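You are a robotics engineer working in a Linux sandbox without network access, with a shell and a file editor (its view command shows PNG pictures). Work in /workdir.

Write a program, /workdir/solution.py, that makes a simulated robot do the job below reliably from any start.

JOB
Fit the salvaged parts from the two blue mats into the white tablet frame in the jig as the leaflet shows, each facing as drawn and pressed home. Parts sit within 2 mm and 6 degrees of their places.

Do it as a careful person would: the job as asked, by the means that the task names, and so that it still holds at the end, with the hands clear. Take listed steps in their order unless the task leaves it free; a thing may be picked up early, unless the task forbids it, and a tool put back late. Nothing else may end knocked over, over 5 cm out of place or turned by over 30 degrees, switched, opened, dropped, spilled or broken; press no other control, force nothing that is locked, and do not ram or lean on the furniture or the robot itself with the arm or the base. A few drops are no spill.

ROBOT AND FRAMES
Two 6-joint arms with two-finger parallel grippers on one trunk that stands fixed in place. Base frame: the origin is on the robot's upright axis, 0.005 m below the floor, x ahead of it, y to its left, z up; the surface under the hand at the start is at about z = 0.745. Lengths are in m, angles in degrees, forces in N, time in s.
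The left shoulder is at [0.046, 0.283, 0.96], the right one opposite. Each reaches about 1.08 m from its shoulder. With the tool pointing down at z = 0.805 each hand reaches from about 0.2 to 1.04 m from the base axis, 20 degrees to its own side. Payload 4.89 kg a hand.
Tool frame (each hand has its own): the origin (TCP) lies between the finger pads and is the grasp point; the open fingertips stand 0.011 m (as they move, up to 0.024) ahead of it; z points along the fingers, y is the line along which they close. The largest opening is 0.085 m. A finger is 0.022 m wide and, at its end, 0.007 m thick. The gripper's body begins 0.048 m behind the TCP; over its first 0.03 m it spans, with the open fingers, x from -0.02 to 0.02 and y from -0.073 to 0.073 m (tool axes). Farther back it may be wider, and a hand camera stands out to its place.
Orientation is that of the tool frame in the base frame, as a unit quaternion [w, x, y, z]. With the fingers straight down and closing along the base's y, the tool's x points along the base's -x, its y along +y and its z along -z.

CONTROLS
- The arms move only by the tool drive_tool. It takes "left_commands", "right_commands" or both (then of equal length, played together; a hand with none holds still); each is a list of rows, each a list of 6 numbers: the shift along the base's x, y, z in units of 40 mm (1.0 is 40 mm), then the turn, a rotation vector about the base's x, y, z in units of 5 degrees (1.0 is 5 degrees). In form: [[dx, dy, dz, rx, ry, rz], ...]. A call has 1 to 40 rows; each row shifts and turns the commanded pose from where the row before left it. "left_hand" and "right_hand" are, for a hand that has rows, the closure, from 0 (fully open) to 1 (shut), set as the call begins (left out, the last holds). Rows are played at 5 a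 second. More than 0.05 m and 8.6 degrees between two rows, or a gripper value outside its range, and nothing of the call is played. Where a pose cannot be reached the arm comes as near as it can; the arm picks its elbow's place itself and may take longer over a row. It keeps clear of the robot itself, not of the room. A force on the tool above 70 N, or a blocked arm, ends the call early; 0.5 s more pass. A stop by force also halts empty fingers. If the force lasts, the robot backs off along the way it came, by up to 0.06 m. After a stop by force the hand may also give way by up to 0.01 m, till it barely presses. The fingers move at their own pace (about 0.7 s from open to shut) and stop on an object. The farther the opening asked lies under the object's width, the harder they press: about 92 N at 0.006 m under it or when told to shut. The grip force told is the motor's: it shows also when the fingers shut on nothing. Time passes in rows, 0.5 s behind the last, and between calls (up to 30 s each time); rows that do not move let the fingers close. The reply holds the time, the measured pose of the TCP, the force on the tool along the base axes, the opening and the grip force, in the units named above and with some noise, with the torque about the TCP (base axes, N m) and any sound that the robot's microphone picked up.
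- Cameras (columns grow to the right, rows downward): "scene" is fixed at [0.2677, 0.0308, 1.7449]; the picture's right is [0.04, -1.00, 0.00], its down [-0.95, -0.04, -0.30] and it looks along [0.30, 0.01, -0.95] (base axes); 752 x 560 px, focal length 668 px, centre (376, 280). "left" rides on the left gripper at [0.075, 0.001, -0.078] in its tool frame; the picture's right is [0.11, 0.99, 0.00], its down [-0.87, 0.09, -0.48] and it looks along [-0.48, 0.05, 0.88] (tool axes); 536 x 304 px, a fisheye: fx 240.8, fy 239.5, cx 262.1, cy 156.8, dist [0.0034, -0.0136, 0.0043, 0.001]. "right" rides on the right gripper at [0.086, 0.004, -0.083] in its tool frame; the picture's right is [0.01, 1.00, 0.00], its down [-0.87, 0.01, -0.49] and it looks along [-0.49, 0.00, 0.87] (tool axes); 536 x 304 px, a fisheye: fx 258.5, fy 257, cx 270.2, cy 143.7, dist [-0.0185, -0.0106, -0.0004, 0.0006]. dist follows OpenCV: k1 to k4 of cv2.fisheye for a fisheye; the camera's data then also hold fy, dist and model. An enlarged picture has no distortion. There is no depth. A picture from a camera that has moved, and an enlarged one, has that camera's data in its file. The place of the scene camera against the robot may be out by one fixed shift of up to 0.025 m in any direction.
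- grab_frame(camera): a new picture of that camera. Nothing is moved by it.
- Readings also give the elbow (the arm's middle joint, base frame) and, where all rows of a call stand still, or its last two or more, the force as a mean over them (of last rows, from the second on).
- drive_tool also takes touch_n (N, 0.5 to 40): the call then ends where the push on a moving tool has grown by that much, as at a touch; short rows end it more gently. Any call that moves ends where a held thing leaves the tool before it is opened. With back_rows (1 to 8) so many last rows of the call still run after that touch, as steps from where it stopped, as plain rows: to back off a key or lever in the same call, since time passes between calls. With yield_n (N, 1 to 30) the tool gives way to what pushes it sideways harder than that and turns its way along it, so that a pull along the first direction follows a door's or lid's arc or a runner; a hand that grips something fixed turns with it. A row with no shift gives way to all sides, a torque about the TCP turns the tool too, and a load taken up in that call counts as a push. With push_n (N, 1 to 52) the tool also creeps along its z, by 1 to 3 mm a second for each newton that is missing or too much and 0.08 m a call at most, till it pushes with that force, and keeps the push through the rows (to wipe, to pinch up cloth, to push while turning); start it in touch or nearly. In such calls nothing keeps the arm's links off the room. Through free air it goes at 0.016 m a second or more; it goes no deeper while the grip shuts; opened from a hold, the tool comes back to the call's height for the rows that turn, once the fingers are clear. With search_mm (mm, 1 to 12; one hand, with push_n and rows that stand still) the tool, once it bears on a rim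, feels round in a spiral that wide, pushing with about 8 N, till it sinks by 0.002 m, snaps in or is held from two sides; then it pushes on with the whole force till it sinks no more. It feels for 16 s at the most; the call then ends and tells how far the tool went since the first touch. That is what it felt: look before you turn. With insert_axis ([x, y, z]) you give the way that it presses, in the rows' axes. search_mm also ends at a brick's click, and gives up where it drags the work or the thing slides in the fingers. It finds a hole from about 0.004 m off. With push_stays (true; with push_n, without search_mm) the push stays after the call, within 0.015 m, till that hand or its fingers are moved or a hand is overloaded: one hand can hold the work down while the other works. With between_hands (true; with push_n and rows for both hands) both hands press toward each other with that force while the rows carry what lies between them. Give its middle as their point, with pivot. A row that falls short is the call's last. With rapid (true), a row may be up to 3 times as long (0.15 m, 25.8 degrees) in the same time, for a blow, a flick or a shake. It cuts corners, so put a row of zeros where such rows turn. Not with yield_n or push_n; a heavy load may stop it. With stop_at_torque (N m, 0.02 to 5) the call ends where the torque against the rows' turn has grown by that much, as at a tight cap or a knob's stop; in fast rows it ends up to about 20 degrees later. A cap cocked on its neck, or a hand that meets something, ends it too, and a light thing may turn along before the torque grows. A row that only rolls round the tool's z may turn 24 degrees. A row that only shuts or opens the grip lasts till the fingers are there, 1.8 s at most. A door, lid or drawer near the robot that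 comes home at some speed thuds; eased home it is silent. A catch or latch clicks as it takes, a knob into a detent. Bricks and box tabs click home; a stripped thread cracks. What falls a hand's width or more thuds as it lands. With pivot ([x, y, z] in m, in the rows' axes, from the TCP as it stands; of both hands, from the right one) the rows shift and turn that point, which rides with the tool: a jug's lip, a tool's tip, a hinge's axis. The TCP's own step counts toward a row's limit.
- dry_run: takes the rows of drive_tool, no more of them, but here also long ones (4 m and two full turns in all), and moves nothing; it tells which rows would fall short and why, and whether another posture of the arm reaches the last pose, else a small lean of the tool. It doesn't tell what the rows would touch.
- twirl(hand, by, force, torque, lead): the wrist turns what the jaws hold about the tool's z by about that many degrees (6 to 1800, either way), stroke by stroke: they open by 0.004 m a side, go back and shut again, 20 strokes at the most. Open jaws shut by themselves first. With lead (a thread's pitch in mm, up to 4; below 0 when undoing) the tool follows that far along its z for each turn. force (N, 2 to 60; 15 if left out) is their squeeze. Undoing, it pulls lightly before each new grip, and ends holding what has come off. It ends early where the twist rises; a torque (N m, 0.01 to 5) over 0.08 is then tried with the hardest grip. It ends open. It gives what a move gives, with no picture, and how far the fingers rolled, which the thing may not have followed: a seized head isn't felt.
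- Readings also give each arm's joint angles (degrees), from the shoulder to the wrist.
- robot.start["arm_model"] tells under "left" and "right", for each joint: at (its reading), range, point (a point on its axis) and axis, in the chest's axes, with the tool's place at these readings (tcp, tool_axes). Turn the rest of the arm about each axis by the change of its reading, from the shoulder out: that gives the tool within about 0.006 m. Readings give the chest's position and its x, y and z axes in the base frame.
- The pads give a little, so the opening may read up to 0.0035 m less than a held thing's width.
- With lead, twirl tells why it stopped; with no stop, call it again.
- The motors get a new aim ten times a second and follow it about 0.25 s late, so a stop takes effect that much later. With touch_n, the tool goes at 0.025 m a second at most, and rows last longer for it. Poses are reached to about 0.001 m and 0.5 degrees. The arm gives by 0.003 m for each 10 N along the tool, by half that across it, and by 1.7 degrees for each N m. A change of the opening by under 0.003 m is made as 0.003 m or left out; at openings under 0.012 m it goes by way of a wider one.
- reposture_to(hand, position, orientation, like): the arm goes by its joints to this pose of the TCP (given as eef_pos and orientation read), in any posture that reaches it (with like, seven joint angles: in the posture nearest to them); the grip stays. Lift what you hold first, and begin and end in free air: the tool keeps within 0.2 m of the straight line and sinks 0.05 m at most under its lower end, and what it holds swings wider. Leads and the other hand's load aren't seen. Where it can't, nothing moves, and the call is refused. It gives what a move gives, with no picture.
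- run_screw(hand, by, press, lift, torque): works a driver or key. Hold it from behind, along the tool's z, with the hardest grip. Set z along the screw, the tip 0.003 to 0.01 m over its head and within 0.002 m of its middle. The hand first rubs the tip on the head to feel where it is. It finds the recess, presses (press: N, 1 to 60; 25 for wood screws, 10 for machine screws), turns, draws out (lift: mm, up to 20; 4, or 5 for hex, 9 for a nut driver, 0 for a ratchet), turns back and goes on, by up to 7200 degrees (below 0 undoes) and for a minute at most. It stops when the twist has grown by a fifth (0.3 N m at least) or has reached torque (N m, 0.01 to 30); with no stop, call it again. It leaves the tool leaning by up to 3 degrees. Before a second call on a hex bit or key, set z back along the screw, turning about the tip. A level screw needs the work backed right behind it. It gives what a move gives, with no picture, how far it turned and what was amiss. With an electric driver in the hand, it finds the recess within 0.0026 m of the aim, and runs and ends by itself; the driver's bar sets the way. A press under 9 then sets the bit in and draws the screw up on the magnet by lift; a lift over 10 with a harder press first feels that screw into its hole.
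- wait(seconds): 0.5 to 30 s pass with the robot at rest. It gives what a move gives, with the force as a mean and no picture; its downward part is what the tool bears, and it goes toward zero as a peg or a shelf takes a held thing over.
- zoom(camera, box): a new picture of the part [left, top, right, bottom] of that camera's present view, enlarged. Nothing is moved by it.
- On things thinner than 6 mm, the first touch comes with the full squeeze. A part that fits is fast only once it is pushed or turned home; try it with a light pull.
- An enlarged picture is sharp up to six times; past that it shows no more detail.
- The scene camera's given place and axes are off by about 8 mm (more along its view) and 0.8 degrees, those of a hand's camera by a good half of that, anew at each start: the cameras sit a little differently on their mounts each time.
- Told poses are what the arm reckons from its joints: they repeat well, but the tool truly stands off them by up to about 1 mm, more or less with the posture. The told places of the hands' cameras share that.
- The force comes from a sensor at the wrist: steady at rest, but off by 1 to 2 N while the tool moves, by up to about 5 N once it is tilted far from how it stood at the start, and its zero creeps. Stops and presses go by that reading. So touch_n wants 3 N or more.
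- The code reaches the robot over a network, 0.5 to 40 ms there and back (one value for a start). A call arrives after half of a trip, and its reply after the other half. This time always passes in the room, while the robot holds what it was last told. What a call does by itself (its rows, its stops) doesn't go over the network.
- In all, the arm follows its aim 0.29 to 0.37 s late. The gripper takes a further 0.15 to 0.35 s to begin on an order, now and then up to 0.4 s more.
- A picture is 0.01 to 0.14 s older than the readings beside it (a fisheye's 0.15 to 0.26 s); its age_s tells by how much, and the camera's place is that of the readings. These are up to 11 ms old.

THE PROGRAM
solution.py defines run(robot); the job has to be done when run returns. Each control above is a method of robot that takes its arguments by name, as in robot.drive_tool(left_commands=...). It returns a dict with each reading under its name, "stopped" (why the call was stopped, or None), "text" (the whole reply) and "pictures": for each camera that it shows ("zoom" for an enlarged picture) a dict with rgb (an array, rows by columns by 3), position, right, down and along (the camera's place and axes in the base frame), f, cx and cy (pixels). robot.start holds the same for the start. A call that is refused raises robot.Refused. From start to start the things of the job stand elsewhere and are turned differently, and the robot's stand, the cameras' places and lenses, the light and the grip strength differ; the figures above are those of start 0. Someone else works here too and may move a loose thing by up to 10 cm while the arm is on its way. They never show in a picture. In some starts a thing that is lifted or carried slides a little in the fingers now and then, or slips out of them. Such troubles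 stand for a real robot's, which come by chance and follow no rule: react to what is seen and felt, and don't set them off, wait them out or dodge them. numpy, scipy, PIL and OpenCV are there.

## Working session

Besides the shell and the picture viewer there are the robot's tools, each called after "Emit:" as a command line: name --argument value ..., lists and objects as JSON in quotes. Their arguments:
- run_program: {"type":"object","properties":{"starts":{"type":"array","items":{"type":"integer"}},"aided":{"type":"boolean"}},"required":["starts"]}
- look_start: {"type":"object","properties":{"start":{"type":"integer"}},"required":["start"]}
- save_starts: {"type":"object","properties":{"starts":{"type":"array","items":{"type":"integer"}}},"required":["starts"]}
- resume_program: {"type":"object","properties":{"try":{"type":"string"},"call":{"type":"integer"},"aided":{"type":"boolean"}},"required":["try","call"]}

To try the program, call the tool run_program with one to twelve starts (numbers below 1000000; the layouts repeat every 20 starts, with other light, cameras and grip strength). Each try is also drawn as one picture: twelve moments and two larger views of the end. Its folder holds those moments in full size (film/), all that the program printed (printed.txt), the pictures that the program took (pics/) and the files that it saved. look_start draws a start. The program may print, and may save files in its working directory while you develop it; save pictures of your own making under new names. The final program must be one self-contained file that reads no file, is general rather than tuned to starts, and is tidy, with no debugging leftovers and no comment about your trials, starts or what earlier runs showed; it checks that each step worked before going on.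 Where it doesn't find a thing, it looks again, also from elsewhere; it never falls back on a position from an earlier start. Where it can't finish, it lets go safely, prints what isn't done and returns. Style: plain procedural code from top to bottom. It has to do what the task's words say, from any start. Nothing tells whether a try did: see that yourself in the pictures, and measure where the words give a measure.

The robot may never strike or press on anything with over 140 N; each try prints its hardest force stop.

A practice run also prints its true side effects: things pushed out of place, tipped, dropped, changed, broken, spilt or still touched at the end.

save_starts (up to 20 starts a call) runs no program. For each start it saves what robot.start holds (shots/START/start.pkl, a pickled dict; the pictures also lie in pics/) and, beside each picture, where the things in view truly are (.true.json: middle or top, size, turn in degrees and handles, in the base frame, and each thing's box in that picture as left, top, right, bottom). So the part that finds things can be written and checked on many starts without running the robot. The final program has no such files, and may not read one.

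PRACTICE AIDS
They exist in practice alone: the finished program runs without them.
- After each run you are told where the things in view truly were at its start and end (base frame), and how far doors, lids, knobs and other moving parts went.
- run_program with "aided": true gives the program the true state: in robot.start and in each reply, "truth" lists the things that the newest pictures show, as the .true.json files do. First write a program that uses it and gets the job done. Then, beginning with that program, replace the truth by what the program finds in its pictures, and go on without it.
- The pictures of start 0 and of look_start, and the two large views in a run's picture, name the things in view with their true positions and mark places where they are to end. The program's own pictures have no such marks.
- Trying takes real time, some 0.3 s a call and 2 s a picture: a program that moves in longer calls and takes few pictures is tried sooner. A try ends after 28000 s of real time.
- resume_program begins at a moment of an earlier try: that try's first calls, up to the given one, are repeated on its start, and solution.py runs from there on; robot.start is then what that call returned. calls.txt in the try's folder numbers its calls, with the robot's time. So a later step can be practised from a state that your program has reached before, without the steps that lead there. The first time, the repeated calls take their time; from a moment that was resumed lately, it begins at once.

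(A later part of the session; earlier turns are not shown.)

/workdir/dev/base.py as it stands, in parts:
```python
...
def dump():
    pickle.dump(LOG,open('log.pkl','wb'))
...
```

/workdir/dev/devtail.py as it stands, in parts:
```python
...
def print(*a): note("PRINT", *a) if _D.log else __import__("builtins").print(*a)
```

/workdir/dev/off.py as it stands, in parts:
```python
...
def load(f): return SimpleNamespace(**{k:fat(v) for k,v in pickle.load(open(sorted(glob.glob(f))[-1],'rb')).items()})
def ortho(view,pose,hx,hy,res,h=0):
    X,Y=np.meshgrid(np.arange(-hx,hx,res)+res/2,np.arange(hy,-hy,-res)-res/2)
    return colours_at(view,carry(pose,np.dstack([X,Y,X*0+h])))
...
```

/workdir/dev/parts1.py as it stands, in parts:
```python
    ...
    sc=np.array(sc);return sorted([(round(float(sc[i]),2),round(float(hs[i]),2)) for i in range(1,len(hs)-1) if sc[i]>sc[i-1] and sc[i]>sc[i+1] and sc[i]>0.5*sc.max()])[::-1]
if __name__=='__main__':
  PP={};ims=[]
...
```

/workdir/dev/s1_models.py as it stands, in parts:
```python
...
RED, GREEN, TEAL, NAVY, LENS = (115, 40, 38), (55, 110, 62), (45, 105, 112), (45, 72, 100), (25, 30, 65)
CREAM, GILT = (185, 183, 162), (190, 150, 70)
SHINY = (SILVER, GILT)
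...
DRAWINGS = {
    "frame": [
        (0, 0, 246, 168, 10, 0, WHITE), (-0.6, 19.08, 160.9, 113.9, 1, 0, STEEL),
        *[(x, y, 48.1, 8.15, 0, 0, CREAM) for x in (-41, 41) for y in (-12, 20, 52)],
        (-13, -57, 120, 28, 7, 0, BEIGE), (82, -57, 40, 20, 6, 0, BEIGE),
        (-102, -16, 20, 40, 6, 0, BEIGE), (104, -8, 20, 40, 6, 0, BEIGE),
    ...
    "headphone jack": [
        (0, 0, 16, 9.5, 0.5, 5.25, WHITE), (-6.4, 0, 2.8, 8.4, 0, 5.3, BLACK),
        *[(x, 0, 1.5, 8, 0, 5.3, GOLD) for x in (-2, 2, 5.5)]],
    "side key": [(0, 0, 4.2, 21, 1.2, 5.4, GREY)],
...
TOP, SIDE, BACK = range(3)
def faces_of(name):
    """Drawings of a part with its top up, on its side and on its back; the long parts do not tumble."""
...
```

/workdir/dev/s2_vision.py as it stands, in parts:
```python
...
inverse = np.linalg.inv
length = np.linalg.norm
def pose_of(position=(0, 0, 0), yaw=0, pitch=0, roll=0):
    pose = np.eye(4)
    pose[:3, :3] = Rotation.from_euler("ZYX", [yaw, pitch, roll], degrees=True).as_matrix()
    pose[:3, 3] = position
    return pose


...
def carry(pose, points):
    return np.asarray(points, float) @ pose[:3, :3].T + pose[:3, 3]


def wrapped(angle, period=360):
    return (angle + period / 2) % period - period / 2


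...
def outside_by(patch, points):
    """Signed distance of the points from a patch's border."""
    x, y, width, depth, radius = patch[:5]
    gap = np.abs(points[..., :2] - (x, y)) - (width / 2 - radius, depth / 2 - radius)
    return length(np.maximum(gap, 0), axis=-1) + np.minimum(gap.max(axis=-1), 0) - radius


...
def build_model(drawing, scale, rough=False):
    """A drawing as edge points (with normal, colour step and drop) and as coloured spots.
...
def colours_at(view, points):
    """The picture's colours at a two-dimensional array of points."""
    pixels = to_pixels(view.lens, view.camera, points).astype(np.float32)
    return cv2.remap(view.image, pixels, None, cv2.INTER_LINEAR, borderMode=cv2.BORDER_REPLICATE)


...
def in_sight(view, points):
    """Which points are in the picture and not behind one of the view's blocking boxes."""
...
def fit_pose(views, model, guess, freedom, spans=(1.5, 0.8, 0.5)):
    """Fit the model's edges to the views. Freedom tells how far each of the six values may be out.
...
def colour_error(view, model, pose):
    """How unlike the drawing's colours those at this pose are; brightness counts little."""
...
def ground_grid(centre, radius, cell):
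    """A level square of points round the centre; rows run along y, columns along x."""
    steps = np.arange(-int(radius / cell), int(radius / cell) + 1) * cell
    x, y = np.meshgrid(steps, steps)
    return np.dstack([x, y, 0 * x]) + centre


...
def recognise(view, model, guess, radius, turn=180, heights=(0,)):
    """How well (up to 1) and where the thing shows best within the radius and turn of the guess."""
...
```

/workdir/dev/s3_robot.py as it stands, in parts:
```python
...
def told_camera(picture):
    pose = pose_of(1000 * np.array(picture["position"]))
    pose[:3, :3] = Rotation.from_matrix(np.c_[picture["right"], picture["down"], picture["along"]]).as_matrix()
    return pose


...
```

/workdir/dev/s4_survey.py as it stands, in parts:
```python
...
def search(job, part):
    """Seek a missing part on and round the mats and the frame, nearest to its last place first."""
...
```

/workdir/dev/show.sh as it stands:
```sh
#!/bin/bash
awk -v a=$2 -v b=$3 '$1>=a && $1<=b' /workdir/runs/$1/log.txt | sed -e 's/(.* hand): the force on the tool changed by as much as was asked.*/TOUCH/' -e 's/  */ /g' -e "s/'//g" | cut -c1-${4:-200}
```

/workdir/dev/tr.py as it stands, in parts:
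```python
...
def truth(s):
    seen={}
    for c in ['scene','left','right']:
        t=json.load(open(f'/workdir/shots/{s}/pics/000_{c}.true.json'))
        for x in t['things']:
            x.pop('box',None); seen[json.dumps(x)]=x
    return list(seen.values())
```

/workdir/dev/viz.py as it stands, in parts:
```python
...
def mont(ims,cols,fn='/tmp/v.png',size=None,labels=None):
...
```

View /tmp/v.png

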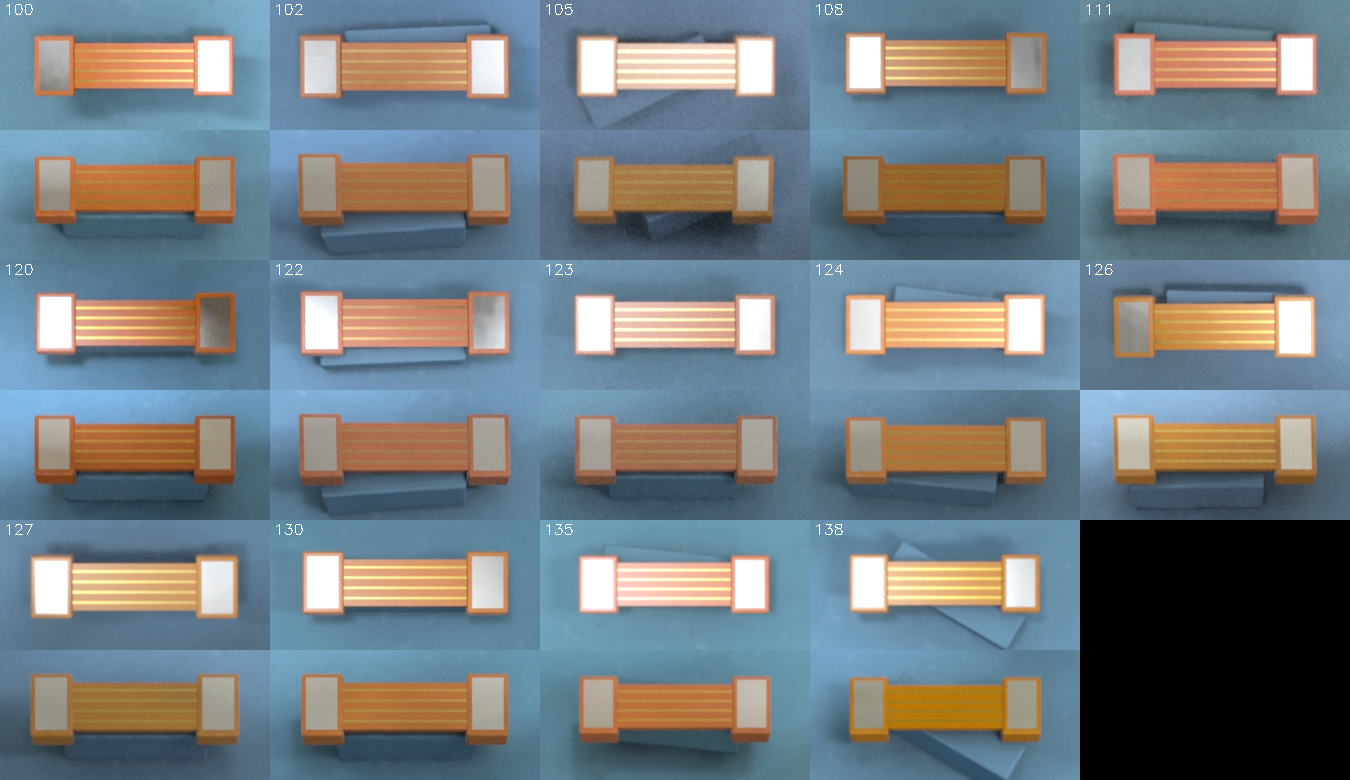

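```bash
cd /workdir; cat > solution.py <<'E'
import numpy as np
def run(robot):
    S=[0.0]*6
    def show(t,r): print(t,np.round(np.array(r['right_eef_pos'])*1000,1),r['right_force'],r['right_wrist_torque'],r['right_gripper_width'],r['right_grasp_force'],{k:v for k,v in r.items() if 'mean' in k and 'left' not in k})
    def d(t,rows,**k):
        r=robot.drive_tool(right_commands=rows,**k); show(t,r); return r
    up=lambda z:[0,0,z/40,0,0,0]
    r=robot.wait(seconds=1); print(r['text'][:900]); print(list(r))
    for i in range(3): show('w1',robot.wait(seconds=1))
    for i in range(3): r=d('s6',[S]*6)
    for k in range(3):
        d('close',[S],right_hand=0.58)
        d('lift',[up(2)]*4+[S]*6)
        show('w1',robot.wait(seconds=1))
        d('down',[up(-1)]*8+[S]*2)
        d('open',[S],right_hand=0.46)
        d('up',[up(1)]+[S]*3)
E
```

```text
(no output)
```

Emit:
resume_program --try "023_start124" --call 183

```text
start 124: the program ran to its end; ended at 358 s after 25 calls; force stops 0; side effects: none; picture: runs/024_start124/film.png
truly, at the start (base frame, m): flat tablet battery middle [0.615, 0.447, 0.751], turned 113.0 degrees; flat tablet battery middle [0.622, 0.342, 0.751], turned 73.0 degrees; black tablet speaker middle [0.425, 0.433, 0.751], turned 73.0 degrees; black tablet speaker middle [0.694, -0.157, 0.751], turned 1.0 degrees; green main board middle [0.51, 0.379, 0.751], turned 86.0 degrees; teal charging board middle [0.433, 0.38, 0.75], turned -1.0 degrees; long shield can middle [0.622, -0.153, 0.75], turned 84.0 degrees; square shield can middle [0.618, -0.221, 0.75], turned 104.0 degrees; orange flex link middle [0.547, -0.17, 0.75], turned 99.0 degrees; white headphone jack middle [0.477, -0.167, 0.752],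 turned 86.0 degrees; gold aerial block middle [0.696, -0.259, 0.751], turned -24.0 degrees; camera module middle [0.473, -0.241, 0.752], turned 76.0 degrees; red buzzer motor middle [0.55, -0.259, 0.751], turned 85.0 degrees; narrow blue board middle [0.626, -0.281, 0.75], turned -26.0 degrees; grey side key middle [0.436, 0.317, 0.751], turned 119.0 degrees; blue parts mat middle [0.583, -0.217, 0.744], turned -89.0 degrees
truly, at the end (base frame, m): flat tablet battery middle [0.615, 0.447, 0.751], turned 113.0 degrees; flat tablet battery middle [0.622, 0.342, 0.751], turned 73.0 degrees; black tablet speaker middle [0.425, 0.433, 0.751], turned 73.0 degrees; black tablet speaker middle [0.694, -0.157, 0.751], turned 1.0 degrees; green main board middle [0.537, 0.358, 0.749], turned 60.0 degrees; teal charging board middle [0.53, 0.075, 0.756], turned -89.0 degrees; long shield can middle [0.574, 0.009, 0.755], turned 86.0 degrees; square shield can middle [0.543, 0.017, 0.755], turned 93.0 degrees; orange flex link middle [0.549, -0.173, 0.75], turned 89.0 degrees; white headphone jack middle [0.477, -0.168, 0.752], turned 86.0 degrees; gold aerial block middle [0.696, -0.259, 0.751], turned -24.0 degrees; camera module middle [0.474, -0.242, 0.752], turned 76.0 degrees; red buzzer motor middle [0.551, -0.26, 0.751], turned 86.0 degrees; narrow blue board middle [0.626, -0.281, 0.75], turned -25.0 degrees; grey side key middle [0.436, 0.317, 0.751], turned 119.0 degrees; blue parts mat middle [0.583, -0.218, 0.744], turned -89.0 degrees
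[0.01, -0.44, 0.22]}
s6 [ 546.6 -169.7  768.6] [0.1, -0.4, 0.1] [0.06, 0.04, 0.0] 0.046 0.0 {'right_mean force': [-0.02, -0.41, 0.19]}
s6 [ 546.6 -169.7  768.6] [0.1, -0.4, -0.1] [0.05, 0.02, 0.0] 0.046 0.0 {'right_mean force': [0.0, -0.43, 0.14]}
s6 [ 546.6 -169.7  768.6] [-0.1, -0.4, 0.2] [0.06, -0.01, 0.0] 0.046 0.1 {'right_mean force': [0.0, -0.4, 0.16]}
close [ 546.6 -169.5  768.7] [-0.2, -0.1, 0.2] [0.04, 0.0, 0.0] 0.0393 19.1 {'right_mean force': [-0.06, -0.13, 0.22]}
lift [ 546.8 -169.9  776.9] [0.1, -0.8, -2.9] [0.12, 0.04, -0.05] 0.0393 19.0 {'right_mean force': [0.22, -0.65, -2.76]}
w1 [ 546.8 -169.9  776.9] [0.0, -0.8, -2.7] [0.12, 0.03, -0.06] 0.0393 19.2 {'right_mean force': [0.13, -0.85, -2.73]}
down [ 546.6 -169.6  769.2] [-0.1, 0.5, -0.2] [-0.08, -0.03, -0.06] 0.0393 19.4 {'right_mean force': [-0.38, 0.74, 0.01]}
open [ 546.7 -169.6  769.2] [-0.3, 0.0, 0.5] [0.01, -0.03, 0.0] 0.046 0.1 {'right_mean force': [-0.13, -0.01, 0.35]}
up [ 546.7 -169.6  769.2] [-0.3, -0.3, 0.5] [0.05, -0.02, 0.0] 0.046 0.2 {'right_mean force': [-0.12, -0.25, 0.53]}
close [ 546.5 -168.8  772. ] [0.3, -0.3, 0.1] [0.05, 0.05, 0.0] 0.0359 1.0 {'right_mean force': [-0.63, -0.33, 1.84]}
lift [ 546.6 -168.7  779.2] [-1.1, -0.5, -0.2] [0.08, -0.14, -0.02] 0.0359 0.0 {'right_mean force': [-1.1, -0.52, -0.17]}
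w1 [ 546.6 -168.7  779.2] [-1.2, -0.5, -0.1] [0.08, -0.16, -0.01] 0.0359 0.1 {'right_mean force': [-1.1, -0.49, -0.18]}
down [ 546.7 -168.8  771.6] [-0.6, -0.5, -0.2] [0.07, -0.09, -0.01] 0.0359 0.2 {'right_mean force': [-0.46, -0.4, -0.19]}
open [ 546.7 -168.8  771.6] [-0.3, -0.4, -0.1] [0.06, -0.05, 0.0] 0.046 0.0 {'right_mean force': [-0.51, -0.4, -0.22]}
up [ 546.6 -168.8  772.6] [0.2, -0.4, 0.1] [0.05, 0.03, -0.02] 0.046 0.1 {'right_mean force': [0.24, -0.34, 0.03]}
close [ 546.6 -168.8  772.6] [0.3, -0.1, 0.0] [0.02, 0.05, -0.01] 0.0359 0.0 {'right_mean force': [0.37, -0.37, 0.0]}
lift [ 546.9 -168.7  780.3] [-0.6, -0.3, 0.3] [0.06, -0.07, -0.02] 0.0359 0.1 {'right_mean force': [-0.6, -0.29, 0.43]}
w1 [ 546.9 -168.7  780.3] [-0.6, -0.4, 0.5] [0.06, -0.08, -0.02] 0.0359 0.0 {'right_mean force': [-0.6, -0.33, 0.44]}
down [ 546.6 -169.1  772.3] [-0.5, -0.2, 1.4] [0.03, -0.07, 0.0] 0.0359 0.0 {'right_mean force': [-0.34, -0.25, 1.42]}
open [ 546.6 -169.1  772.3] [-0.4, -0.3, 1.5] [0.05, -0.05, 0.0] 0.046 0.1 {'right_mean force': [-0.35, -0.24, 1.42]}
up [ 546.6 -168.9  773.5] [-0.3, -0.5, 0.3] [0.08, -0.03, 0.0] 0.046 0.1 {'right_mean force': [-0.24, -0.59, 0.47]}
```

```bash
cd /workdir/dev; cat > t11.py <<'E'
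from off import *
FS=sorted(glob.glob('../runs/023_*/k*three*'))
def nm(f): return f.split('three_')[1][:-4].replace('_',' ')
if __name__=='__main__':
    import collections
    T=collections.defaultdict(list)
    for f in FS: T[nm(f)].append(pickle.load(open(f,'rb'))['truth']['tilt'])
    for k,v in T.items(): print(k,sorted(v))
    ims=[]
    for f in sorted(glob.glob('../runs/02[23]_*/k*see_head*'))[::4][:24]:
        d=load(f); im=np.clip(ortho(d.views[0],d.pose,14,10,0.14,5),0,255).astype(np.uint8); cv2.putText(im,f[17:20]+' %.2f'%recognise(d.views[0],build_model(DRAWINGS['headphone jack'],d.scale),d.pose,3,10)[0],(3,12),0,0.4,(255,0,0)); ims.append(im)
    mont(ims,6)
E
python3 t11.py
```

```text
charging board [0, 5, 11, 13, 18, 26, 43]
main board [0, 0, 3, 4, 4, 7, 8]
square shield can [0, 0, 0, 0, 8, 29, 39, 171, 180]
long shield can [0, 0, 5, 5, 6, 7, 11, 180]
flex link [8, 14, 14, 24, 62, 163, 180, 180]
headphone jack [0, 0, 0, 0, 84, 180, 180]
side key [0, 0, 0, 90, 90, 90, 90]
camera module [0, 0, 0, 90]
aerial block [0, 0, 0, 0, 167, 180]
buzzer motor [0, 0, 180, 180, 180]
narrow board [0, 0, 0, 0, 0, 20]
speaker [0, 0, 0, 0, 0, 0, 0, 0, 10, 14, 23, 27]
battery [0, 0, 0, 3, 7, 11, 11, 14, 14, 15, 15]
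```

View /tmp/v.png

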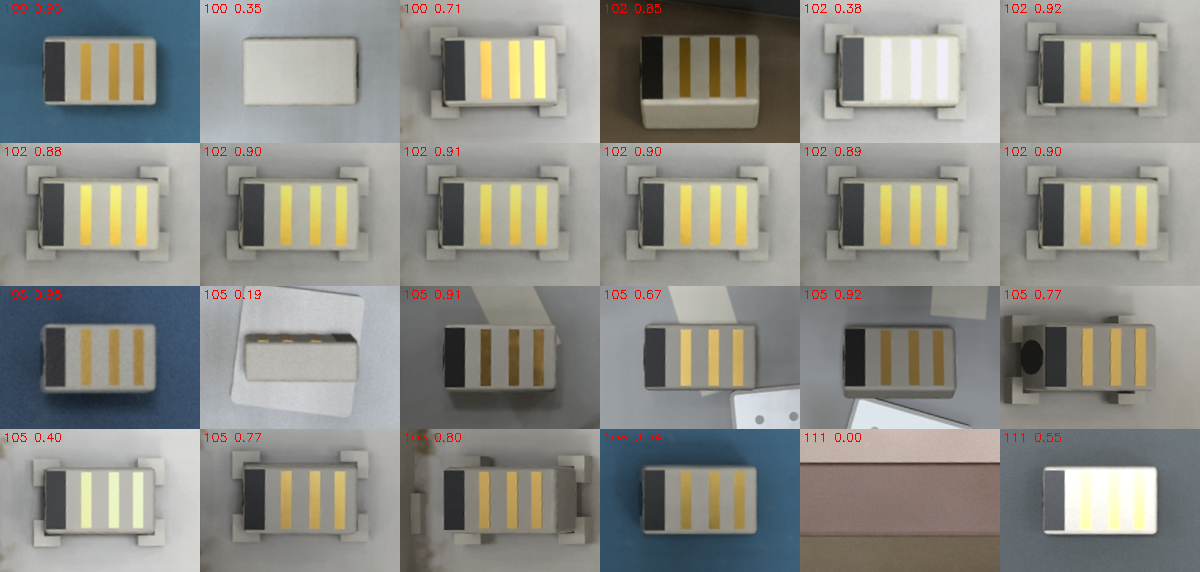

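```bash
cd /workdir/dev; sed -i 's/(0, 0, 16, 9.5, 0.5, 5.25, WHITE)/(0, 0, 16, 9.5, 0.5, 5.25, IVORY)/; s/\*\[(x, 0, 1.5, 8, 0, 5.3, GOLD) for x/*[(x, 0, 1.5, 8, 0, 5.3, GILT) for x/; s/^CREAM, GILT = (185, 183, 162), (190, 150, 70)/CREAM, IVORY, GILT = (185, 183, 162), (175, 173, 165), (190, 150, 70)/' s1_models.py
cat > t12.py <<'E'
from t11 import *
from multiprocessing import Pool
def settle(views, model, sighting, view):
    ray=(sighting-view.camera)[:3,3]; best=0,sighting
    wide=1.5+model.size.max()/25
    for height in range(-8,17,4):
        pose=pose_of(ray*height/ray[2])@sighting
        pose,share=fit_pose(views,model,pose,(3,3,6,5,15,15),(wide,wide,wide/2,1,0.5))
        quality=share-0.5*np.median([colour_error(v,model,pose) for v in views])
        if quality>best[0]: best=quality,pose
    return best
def one(f):
    cv2.setNumThreads(1)
    d=load(f); name=nm(f); t=time.time()
    faces=[build_model(dr,d.scale,i!=TOP) for i,dr in enumerate(faces_of(name))]
    size=faces[0].size.max(); c=np.array(d.truth['centre'])*1000
    res=[]
    for face,m in enumerate(faces):
        q,p=recognise(d.views[0],m,pose_of(d.place),8+size/3,heights=(0,5,-5))
        q3,p3=settle(d.views,m,p,d.views[0])
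        res.append((q,q3,p3,carry(p3,(0,0,m.height/2))-c,np.degrees(np.arccos(min(p3[2,2],1)))))
    return f,d.truth['tilt'],res,time.time()-t
if __name__=='__main__':
    R=Pool(2).map(one,FS); pickle.dump(R,open('/tmp/R.pkl','wb'))
    for f,tilt,res,t in sorted(R,key=lambda r:(nm(r[0]),r[1])):
        tf=int(round(tilt/90)); q,q3,p,e,ti=res[tf]
        print(f[17:26],nm(f)[:6].ljust(6),'%3d'%tilt,' '.join('%2.0f/%2.0f'%(100*r[0],100*r[1]) for r in res),'| e%.1f z%.1f t%.0f'%(length(e[:2]),e[2],ti-abs(tilt-90*tf)),'%.0fs'%t)
E
OMP_NUM_THREADS=1 OPENBLAS_NUM_THREADS=1 python3 t12.py | pr -2 -t -w 150
```

```text
122/k0294 aerial   0 95/95 79/73 94/94 | e0.7 z-0.1 t0 6s		   138/k0168 long s   0 97/87 72/57 97/77 | e0.7 z-0.3 t4 6s
123/k0308 aerial   0 80/86 79/67 93/71 | e0.5 z0.2 t0 7s		   120/k0167 long s   5 84/78 59/55 85/74 | e0.2 z-0.6 t2 6s
126/k0305 aerial   0 92/77 79/64 92/68 | e0.3 z-0.5 t1 6s		   130/k0171 long s   5 97/93 61/38 97/95 | e0.9 z-0.5 t0 7s
135/k0313 aerial   0 78/64 67/69 77/78 | e0.5 z0.4 t13 8s		   123/k0160 long s   6 95/93 81/45 95/93 | e0.6 z-0.4 t-0 5s
120/k0314 aerial 167 17/20 48/47 83/93 | e0.4 z0.4 t-0 7s		   124/k0168 long s   7 89/87 60/50 89/85 | e0.9 z0.0 t0 6s
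124/k0274 aerial 180 23/14 48/41 93/70 | e0.6 z0.6 t1 6s		   122/k0160 long s  11 87/98 74/22 90/97 | e0.5 z-0.6 t-1 7s
120/k0493 batter   0 91/92 | e0.5 z-1.0 t0 2s				   126/k0165 long s 180 98/98 30/25 98/93 | e0.5 z-0.9 t1 6s
122/k0442 batter   0 63/55 | e0.6 z0.0 t0 3s				   122/k0101 main b   0 85/79 | e0.6 z0.4 t1 1s
124/k0431 batter   0 94/95 | e1.2 z0.7 t0 1s				   126/k0106 main b   0 83/85 | e0.9 z-0.3 t0 1s
123/k0461 batter   3 94/77 | e0.3 z-0.4 t0 2s				   130/k0112 main b   3 83/85 | e0.4 z0.2 t-0 2s
126/k0488 batter   7 94/92 | e0.9 z-0.2 t-0 1s				   135/k0107 main b   4 80/79 | e0.5 z0.6 t1 1s
135/k0463 batter  11 83/93 | e0.3 z0.3 t-0 1s				   138/k0109 main b   4 82/85 | e1.0 z-0.1 t0 1s
135/k0492 batter  11 61/66 | e0.6 z0.4 t-0 3s				   124/k0106 main b   7 78/81 | e0.6 z1.4 t-0 3s
120/k0464 batter  14 75/93 | e0.5 z-0.8 t-0 3s				   120/k0108 main b   8 85/84 | e0.6 z-0.7 t-1 2s
124/k0402 batter  14 77/91 | e1.5 z0.6 t-0 3s				   120/k0376 narrow   0 88/78 27/24 76/62 | e0.4 z-1.1 t3 6s
126/k0459 batter  15 79/90 | e0.2 z0.1 t0 3s				   122/k0352 narrow   0 93/91 21/32 65/61 | e0.9 z-0.1 t2 7s
127/k0350 batter  15 40/92 | e0.7 z0.2 t0 3s				   124/k0310 narrow   0 85/70 27/28 72/57 | e0.3 z1.8 t2 6s
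120/k0347 buzzer   0 90/69 47/39 74/56 | e0.1 z1.0 t9 4s		   126/k0367 narrow   0 84/81 57/51 80/75 | e0.7 z-0.6 t1 6s
123/k0338 buzzer   0 92/88 53/49 73/63 | e0.6 z0.5 t4 4s		   135/k0373 narrow   0 80/88 35/23 78/63 | e0.4 z1.0 t4 6s
122/k0323 buzzer 180  0/ 0 28/32 86/70 | e1.0 z-2.5 t11 4s		   123/k0367 narrow  20 79/83 25/11 53/48 | e0.6 z-0.3 t-2 8s
126/k0338 buzzer 180 28/37 53/37 96/82 | e0.2 z-2.5 t9 4s		   120/k0255 side k   0 98/98 73/71 98/98 | e0.4 z-0.6 t0 4s
135/k0344 buzzer 180 12/ 4 19/21 89/71 | e0.5 z-0.3 t5 4s		   122/k0244 side k   0 98/90 66/70 97/90 | e0.2 z-0.7 t1 4s
123/k0278 camera   0 94/93 65/61 82/74 | e0.9 z-0.1 t3 3s		   123/k0248 side k   0 97/98 88/69 97/98 | e0.3 z0.3 t0 3s
135/k0284 camera   0 96/93 54/46 78/66 | e0.3 z0.0 t1 4s		   124/k0235 side k  90 54/62 83/85 54/54 | e1.3 z0.7 t1 5s
138/k0287 camera   0 94/81 47/45 72/54 | e1.1 z-0.5 t1 3s		   126/k0255 side k  90 92/59 83/65 86/62 | e0.2 z0.0 t0 3s
120/k0285 camera  90 18/17 81/66 37/32 | e0.2 z-0.8 t3 4s		   135/k0252 side k  90 85/33 84/91 52/62 | e0.4 z0.9 t0 4s
138/k0079 chargi   0 81/85 81/55 60/42 | e0.5 z1.5 t2 6s		   138/k0254 side k  90 51/60 94/93 52/59 | e0.4 z-1.2 t0 4s
130/k0082 chargi   5 82/87 84/38 68/49 | e0.2 z-0.4 t-0 7s		   120/k0406 speake   0 97/97 40/58 93/95 | e1.0 z-0.5 t0 7s
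120/k0078 chargi  11 85/85 27/ 0 80/67 | e0.3 z0.8 t0 8s		   120/k0435 speake   0 95/96 51/52 82/95 | e0.7 z-0.7 t0 7s
124/k0077 chargi  13 78/87 49/48 63/66 | e1.5 z0.5 t-0 9s		   122/k0412 speake   0 97/96 36/62 94/93 | e0.8 z-0.3 t0 7s
135/k0078 chargi  18 88/75 16/76 51/42 | e0.5 z0.3 t-0 8s		   124/k0342 speake   0 97/97 78/63 95/95 | e1.6 z1.0 t0 8s
126/k0076 chargi  26 47/69 65/40 69/70 | e0.6 z-0.2 t-1 10s		   124/k0372 speake   0 97/96 80/72 95/95 | e0.8 z0.7 t0 7s
123/k0079 chargi  43 57/86 75/58 65/59 | e0.6 z0.9 t0 9s		   126/k0399 speake   0 96/97 75/67 91/95 | e0.1 z-0.3 t0 7s
135/k0195 flex l   8 87/91 27/18 72/77 | e0.5 z-0.2 t-2 8s		   126/k0430 speake   0 97/97 69/40 96/95 | e0.3 z-0.4 t0 7s
123/k0189 flex l  14 89/91 46/23 83/83 | e0.5 z-0.4 t0 6s		   135/k0433 speake   0 96/78 72/77 94/85 | e0.2 z0.7 t0 7s
130/k0200 flex l  14 92/93 47/12 80/82 | e1.0 z-0.1 t0 7s		   135/k0403 speake  10 95/95 67/75 93/93 | e0.6 z0.2 t-0 7s
138/k0197 flex l  24 51/67 31/31 43/46 | e1.0 z0.4 t-0 9s		   123/k0401 speake  14 79/87 51/47 95/80 | e0.3 z0.7 t-0 9s
120/k0196 flex l  62  0/ 0 85/79  0/ 0 | e1.5 z-1.2 t-23 7s		   123/k0431 speake  23 69/96 83/62 94/93 | e0.3 z0.1 t-0 6s
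126/k0194 flex l 163 16/ 0 26/41 74/78 | e0.6 z-1.2 t-0 9s		   122/k0382 speake  27 51/96 60/51 83/65 | e0.6 z-0.7 t-1 9s
122/k0189 flex l 180 51/50 25/28 81/84 | e0.9 z-0.3 t2 8s		   120/k0138 square   0 93/82 36/18 94/83 | e0.7 z-0.1 t0 4s
124/k0198 flex l 180 61/55 50/46 87/87 | e0.9 z-0.8 t3 7s		   130/k0142 square   0 97/96 32/27 97/96 | e0.8 z-0.2 t0 5s
120/k0229 headph   0 95/85 22/22 67/62 | e0.2 z-0.2 t1 4s		   135/k0137 square   0 96/89 43/42 96/90 | e0.3 z0.5 t6 4s
122/k0218 headph   0 87/88 47/47 83/69 | e0.5 z0.2 t1 4s		   138/k0139 square   0 96/91 42/36 95/82 | e0.3 z0.4 t2 4s
126/k0227 headph   0 94/94 28/19 81/78 | e0.5 z-0.5 t0 4s		   122/k0131 square   8 93/78 57/39 94/79 | e0.6 z-0.6 t4 6s
130/k0233 headph   0 96/95 52/41 77/76 | e0.5 z-0.3 t1 5s		   123/k0131 square  29 87/93 62/48 87/77 | e0.5 z0.2 t0 6s
135/k0226 headph  84 22/10 80/83 63/45 | e0.2 z-0.8 t12 4s		   126/k0136 square  39 45/86 48/26 49/68 | e0.7 z-1.1 t1 6s
123/k0219 headph 180 25/16 61/56 99/79 | e0.6 z-0.4 t1 5s		   124/k0137 square 171 98/89 80/53 98/80 | e0.9 z1.2 t-1 4s
138/k0229 headph 180 28/31 61/44 98/87 | e0.7 z-1.1 t4 4s		   127/k0119 square 180 99/72 44/34 99/83 | e0.3 z0.5 t1 4s
135/k0166 long s   0 95/94  0/ 8 95/92 | e0.3 z-0.1 t1 5s
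```

```bash
cd /workdir/dev; cat > t13.py <<'E'
from off import *
from multiprocessing import Pool
FS=sorted(glob.glob('../runs/023_*/k*change*'))
def nm(f): return f.split('change_')[1][:-4].replace('_',' ')
def changes(before,after,middle,model,home):
    grid = ground_grid(middle, 380, 1)
    seen = cv2.erode(np.uint8(in_sight(before, grid) & in_sight(after, grid)), np.ones((15, 15))) > 0
    old, new = (cv2.GaussianBlur(np.log(colours_at(view, grid) + 25), (0, 0), 0.7) for view in (before, after))
    new -= np.median((new - old)[seen], axis=0)
    change = length(new - np.clip(new, cv2.erode(old, None), cv2.dilate(old, None)), axis=2)
    seen &= outside_by((0, 0, *model.size, 0), carry(inverse(home), grid)) > 2
    change = cv2.GaussianBlur(np.clip(change / 0.15 - 0.3, 0, 1) * seen, (0, 0), model.size.mean() / 4)
    peaks = (change == cv2.dilate(change, np.ones((15, 15)))) & (change > 0.03)
    order=np.argsort(-change[peaks])
    return grid[peaks][order], change[peaks][order]
def one(f):
    cv2.setNumThreads(1)
    d=load(f); m=build_model(DRAWINGS[nm(f)],d.scale); c=np.array(d.truth['centre'])*1000
    P,V=changes(*d.views,(d.home+d.frame)[:3,3]/2,m,d.home)
    e=length((P-c)[:,:2],axis=1); R=8+m.size.max()/3
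    return '%s %s h%3.0f '%(f[17:26],nm(f)[:6].ljust(6),length((d.home[:3,3]-c)[:2]))+' '.join(('[%.0f]' if x<R else '%.0f')%(100*v) for v,x in zip(V[:5],e)), len(e) and e[0]<R, V[0] if len(V) else 0, V[1] if len(V)>1 else 0
if __name__=='__main__':
    R=Pool(2).map(one,FS)
    for s,ok,a,b in R:
        if not ok or a<0.4 or b>0.25: print(s)
    print(len(R),np.percentile([r[3] for r in R],[50,75,90]))
E
OMP_NUM_THREADS=1 OPENBLAS_NUM_THREADS=1 python3 t13.py; cat > t14.py <<'E'
from t11 import *
def dimples(view, model, pose):
    grid = ground_grid((0, 0, model.height), model.size.min() / 3, 0.15)
    image = np.log(colours_at(view, carry(pose, grid)).mean(axis=2) + 25)
    spots = cv2.GaussianBlur(image, (0, 0), 3) - cv2.GaussianBlur(image, (0, 0), 6)
    return image, np.abs(spots).max()
ims=[]
for f,tilt,res,t in pickle.load(open('/tmp/R.pkl','rb')):
    if 'can' not in f: continue
    d=load(f); m=build_model(DRAWINGS[nm(f)],d.scale); p=res[0][2]
    im=np.hstack([np.clip(ortho(v,p,14,10,0.2,m.height),0,255).astype(np.uint8) for v in d.views])
    cv2.putText(im,'%d '%tilt+' '.join('%.0f'%(1000*dimples(v,m,p)[1]) for v in d.views),(3,12),0,0.45,(255,0,0)); ims.append(im)
mont(ims,3)
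E
python3 t14.py
```

```text
120/k0132 square h 44 [94] 32 25 25 25
120/k0161 long s h212 [83] 33
120/k0190 flex l h 12 [59] [31] 6 4
120/k0223 headph h104 [94] 54 52 52 50
120/k0249 side k h 18 [95] 52 12 10 9
120/k0279 camera h303 [88] 74 32 20 16
120/k0308 aerial h254 [95] 45 20 19 14
120/k0341 buzzer h252 [95] 57 55 54 41
120/k0370 narrow h 20 [86] 26 11 7 6
120/k0400 speake h 83 [97] 27 21 12 4
120/k0458 batter h 87 [76] 69
122/k0125 square h274 75 [58] 56 [56] 54
122/k0154 long s h 42 [95] 49 32
122/k0183 flex l h 90 [71] [69] 34 15
122/k0212 headph h 82 [90] 82 21 17 17
122/k0238 side k h  7 [92] [53] 9
122/k0288 aerial h320 [90] 68 7 7 6
122/k0317 buzzer h191 [100] 27 26 7 5
122/k0346 narrow h 49 [86] 41 11 4 4
122/k0376 speake h 76 [97] 45 23 4 4
122/k0406 speake h  3 [34] 32 [10] 5
122/k0436 batter h102 81 7
123/k0073 chargi h262 [82] 36 32 28 23
123/k0154 long s h116 [90] 57 51 29
123/k0212 headph h275 [78] 67 11 10 8
123/k0242 side k h 57 [98] 53 51 30 16
123/k0272 camera h 63 [100] 80 7 6 6
123/k0301 aerial h305 [92] 49 12 11 10
123/k0332 buzzer h134 [100] 73 12 12 11
123/k0395 speake h216 [96] 52 29 26 17
123/k0425 speake h 50 [94] 45 36 28
124/k0071 chargi h321 [83] 33 4 3
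124/k0130 square h249 [89] 48
124/k0161 long s h170 [75] 50
124/k0192 flex l h 25 [94] 92 90 90 88
124/k0229 side k h 88 [96] 50 46 31 30
124/k0268 aerial h104 [97] 79 14 6 5
124/k0304 narrow h 36 [90] 68 61
124/k0336 speake h216 100 100 100 100 100
126/k0070 chargi h 99 [91] 32 31 5
126/k0100 main b h  1 5
126/k0159 long s h 63 [92] 32 3
126/k0221 headph h 19 [99] 43 20 10 9
126/k0249 side k h110 100 100 100 100 87
126/k0299 aerial h 42 [94] 53 3
126/k0332 buzzer h137 [100] 59 45 37 37
126/k0361 narrow h 49 [86] 38 8 5 5
126/k0393 speake h 62 100 [97] 94 92 55
126/k0424 speake h 26 100 96 95 [93] 40
126/k0453 batter h178 [69] 27 5
126/k0482 batter h168 [84] 29 18
130/k0076 chargi h161 [82] 36 10
130/k0106 main b h169 [59] [53] 26
130/k0165 long s h106 [90] 46 34
130/k0194 flex l h 62 [88] 33 6 5
130/k0227 headph h171 [91] 66 50 8 6
135/k0160 long s h 71 [91] 44 5
135/k0189 flex l h 58 [69] [55] 34 16 10
135/k0220 headph h 83 [90] 71
135/k0246 side k h 65 [98] 45 27 12 4
135/k0307 aerial h230 [92] 78 4 4
135/k0338 buzzer h179 [99] 26 8 7 7
135/k0367 narrow h193 [87] 38 22 19 19
135/k0397 speake h181 [92] 25 21 16
135/k0486 batter h140 90
138/k0073 chargi h117 [89] 38 34 8 8
138/k0133 square h160 [91] 76 9 7
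138/k0191 flex l h 71 [85] 30 18
138/k0222 headph h265 [68] 38 34 23 16
138/k0248 side k h145 [99] 62 7 4 3
138/k0280 camera h348 [99] 85 26 22 21
97 [0.38 0.57 0.77]
```

View /tmp/v.png

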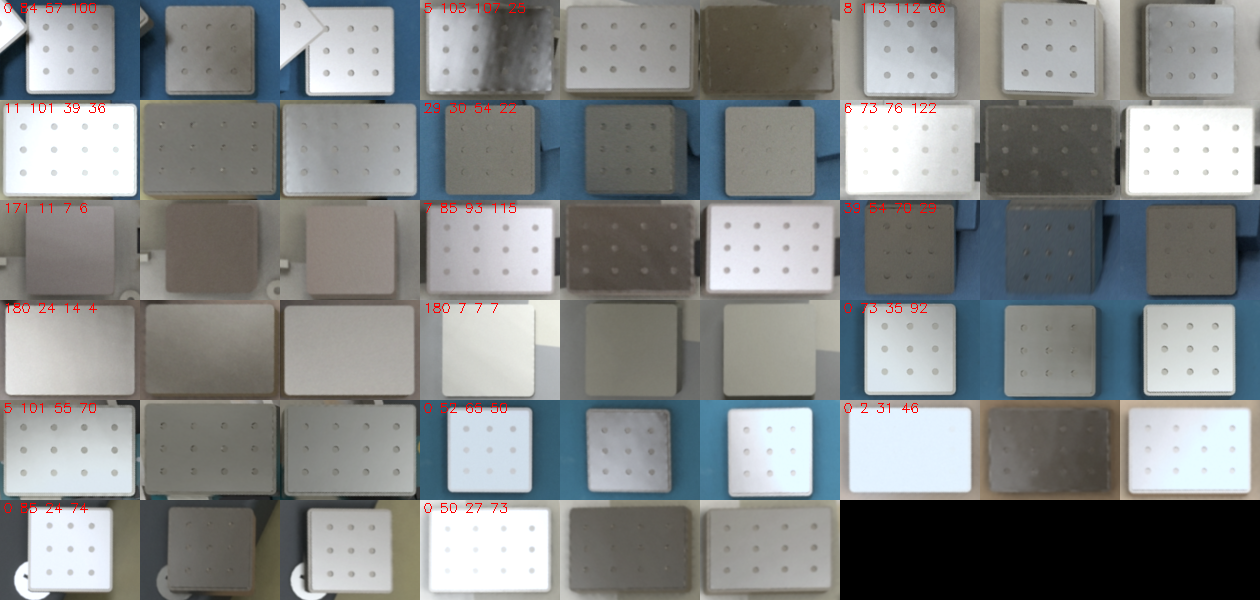

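```bash
cd /workdir/dev; cat > q.py <<'E'
from off import *
ims=[]
for f in ['124/k0336','126/k0249','126/k0424','135/k0486']:
    d=load('../runs/023_start'+f+'*'); g=ground_grid((d.home+d.frame)[:3,3]/2,320,2)
    a,b=[colours_at(v,g)*in_sight(v,g)[...,None] for v in d.views]
    ims+=[np.clip(a,0,255).astype(np.uint8),np.clip(b,0,255).astype(np.uint8),np.clip(128+300*np.log((b+25)/(a+25)),0,255).astype(np.uint8)]
mont(ims,6)
E
python3 q.py; python3 - <<'E'
import cv2
im=cv2.imread('/tmp/v.png'); cv2.imwrite('/tmp/v.png',cv2.resize(im,None,fx=0.75,fy=0.75,interpolation=cv2.INTER_AREA))
E
```

```text
(no output)
```

View /tmp/v.png

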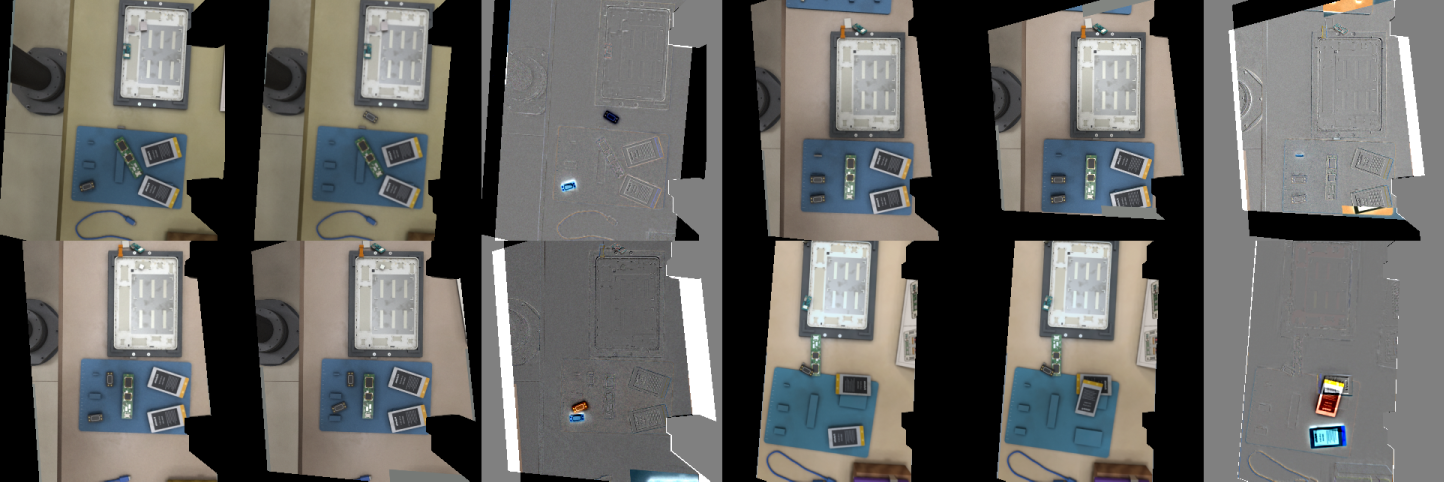

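```bash
cd /workdir/dev; cat > q.py <<'E'
import re,glob
for d in sorted(glob.glob('../runs/01[1237]_start*')+glob.glob('../runs/022_*')):
    cur=None;out=[]
    for l in open(d+'/log.txt'):
        w=l.split()
        if len(w)>3 and w[2].startswith('=='): cur=w[3][:4]
        if 'heard: snap' in l:
            m=re.search(r"push_n': (\d+)",l); ww=float(re.search(r' w ([\d.]+)',l)[1])
            out.append('%s:%s%s'%(cur,m[1] if m else 't','G' if ww>1 else ''))
    print(d[8:],' '.join(out))
E
python3 q.py; ./show.sh 022_start100 626 642 150
```

```text
011_start0 char:30 main:30 squa:t long:16 flex:8 side:tG
011_start3 char:30 squa:t squa:16 long:16 flex:t
012_start21 
012_start25 
012_start28 
012_start32 
013_start11 main:50 squa:16 long:30 flex:16 side:t came:16 aeri:8 buzz:30 narr:8
013_start22 main:50 squa:8 long:30 flex:30 head:tG side:4G came:tG aeri:30 buzz:30 narr:8
013_start34 char:t main:t squa:30 long:30 flex:8 head:30 side:t aeri:8 buzz:t narr:t
013_start9 main:t squa:t long:t flex:30 side:8 came:8 buzz:30 narr:8
017_start40 char:14 main:t squa:20 long:50 flex:t head:38
017_start42 char:14 main:t squa:t long:14 flex:t head:38 side:4G came:14 aeri:44 buzz:14 narr:8
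017_start43 char:t main:8 squa:t long:8 flex:14 head:20 side:t came:32 aeri:14 buzz:20 narr:t
017_start46 
017_start47 char:38 main:26
022_start100 char:52 main:38 squa:tG long:t flex:tG head:8 side:4G aeri:14 narr:20
022_start102 char:14 main:14 squa:14 long:26 flex:tG head:t side:tG came:20 aeri:t buzz:20 narr:t
022_start105 char:44 main:32 long:14 flex:14 head:t came:38 aeri:20 narr:14
022_start108 char:44 main:32 squa:32 long:38 flex:t head:tG side:14G came:14 aeri:20 narr:14
022_start111 char:26 main:20
626 1129 . l 1 [692.3 4. 807.5] [ 0.8 0.3 -0.7] w 4.1 g 61 
627 1132 . l 8 [727.1 122.4 807. ] [ 0.8 -0.8 -0.4] w 4.1 g 61 
628 1132 frame 0.993 <-0.26 0.66 -0.04 | 0.38 0.02 -0.07>
629 1133 . l 4 [727. 122.7 793.5] [ 0.4 -0.8 -0.1] w 4.1 g 60 
630 1133 frame 0.992 <-0.01 0.08 0.17 | -0.00 -0.01 0.04>
631 1134 . l 3 [727.8 121.5 791.6] [ 0. -0.5 -0.3] w 4.1 g 61 
632 1137 . l 11 {touch_n: 4} [728. 122.2 787.1] [ 0.5 -0.5 0.4] w 4.1 g 61 stopped in row 8 TOUCH
632 1137 landed <0.32 0.40 3.42 | 0.15 -0.12 0.08> tips 4.845 [ 0.5 -0.5 0.4] False
633 1140 . l 14 {push_n: 4} [726. 122.6 784.1] [-3.9 0.7 4.7] w 4.1 g 61 heard: snap
633 1140 pressed [-3.9 0.7 4.7] True [0. 0. 0.]
634 1142 . l 5 [727.2 122.4 784.1] [ 0.4 -0.9 0.3] w 4.1 g 61 
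635 1143 . l 1 {left_hand: 0.9} [727.3 122.4 784. ] [ 0.8 -0.6 -0.2] w 8.1 g 0 heard: pop
636 1144 . l 2 [727.6 122.4 812.3] [ 0.3 -0.7 -0.3] w 8.1 g 0 
637 1146 . l 5 {left_hand: 0.0} [766.5 115.9 826.8] [ 0.2 -0.3 -0.8] w 85.3 g 0 
638 1146 frame 0.998 <0.14 -0.28 -0.05 | 0.08 -0.00 0.01>
639 1146 see 0.869 <-0.08 -0.27 1.74 | -179.97 -0.01 -0.10>
639 1146 released <-0.11 -0.15 -0.00 | 0.03 0.01 0.10>
640 1150 . l 16 [401.5 503. 944.8] [ 0.7 -0.7 -0.6] w 85.3 g 0 
641 1154 . r 15 {right_hand: 0.0} [ 662.1 -118. 1098.8] [-1.1 0.1 0.6] w 85.3 g 0 
```

```bash
cd /workdir/dev; cat tr.py | head -20; cat > q.py <<'E'
from off import *
import json
ims=[]
for s in range(20):
    st=pickle.load(open('../shots/%d/start.pkl'%s,'rb')); p=st['pictures']['scene']
    T=[t for f in glob.glob('../shots/%d/pics/*.true.json'%s) for t in (lambda d:d if isinstance(d,list) else d['things'])(json.load(open(f))) if 'frame' in t['name'] and 'tablet' in t['name']]
    if not T: print(s,'none'); continue
    t=T[0]; F=pose_of(np.array(t['centre'])*1000-(0,0,14),wrapped(t['yaw']+90,180)-90)
    v=SimpleNamespace(lens=p,camera=told_camera(p),image=p['rgb'].astype(np.float32),blockers=[])
    im=np.clip(ortho(v,F@pose_of((0,110,0)),330,190,2.2),0,255).astype(np.uint8)
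    cv2.rectangle(im,(int((330-200)/2.2),0),(int((330+200)/2.2),int((300-130)/2.2)),(255,0,0)); cv2.putText(im,str(s),(3,12),0,0.45,(255,0,0)); ims.append(im)
mont(ims,5)
E
python3 q.py
```

```text
import json,pickle
def truth(s):
    seen={}
    for c in ['scene','left','right']:
        t=json.load(open(f'/workdir/shots/{s}/pics/000_{c}.true.json'))
        for x in t['things']:
            x.pop('box',None); seen[json.dumps(x)]=x
    return list(seen.values())
0 none
1 none
2 none
3 none
5 none
6 none
8 none
9 none
10 none
11 none
12 none
13 none
14 none
15 none
16 none
17 none
18 none
19 none
```

View /tmp/v.png

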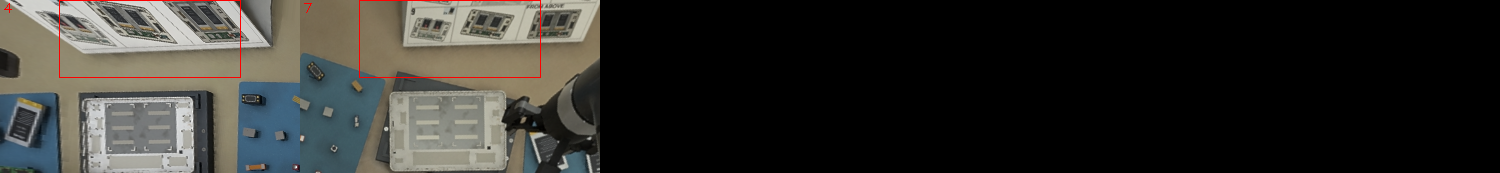

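```bash
cd /workdir/dev; cat > q.py <<'E'
from off import *
ims=[]
for s in range(20):
    st=pickle.load(open('../shots/%d/start.pkl'%s,'rb')); p=st['pictures']['scene']
    v=SimpleNamespace(lens=p,camera=told_camera(p),image=cv2.GaussianBlur(p['rgb'].astype(np.float32),(0,0),0.7),blockers=[])
    im=np.clip(ortho(v,pose_of((680,30,745),-90),480,330,3.2),0,255).astype(np.uint8)
    for x in (700,800): cv2.line(im,(0,int((1010-x)/3.2)),(12,int((1010-x)/3.2)),(255,0,0))
    cv2.putText(im,str(s),(3,12),0,0.45,(255,0,0)); ims.append(im)
mont(ims,5)
E
python3 q.py
```

```text
(no output)
```

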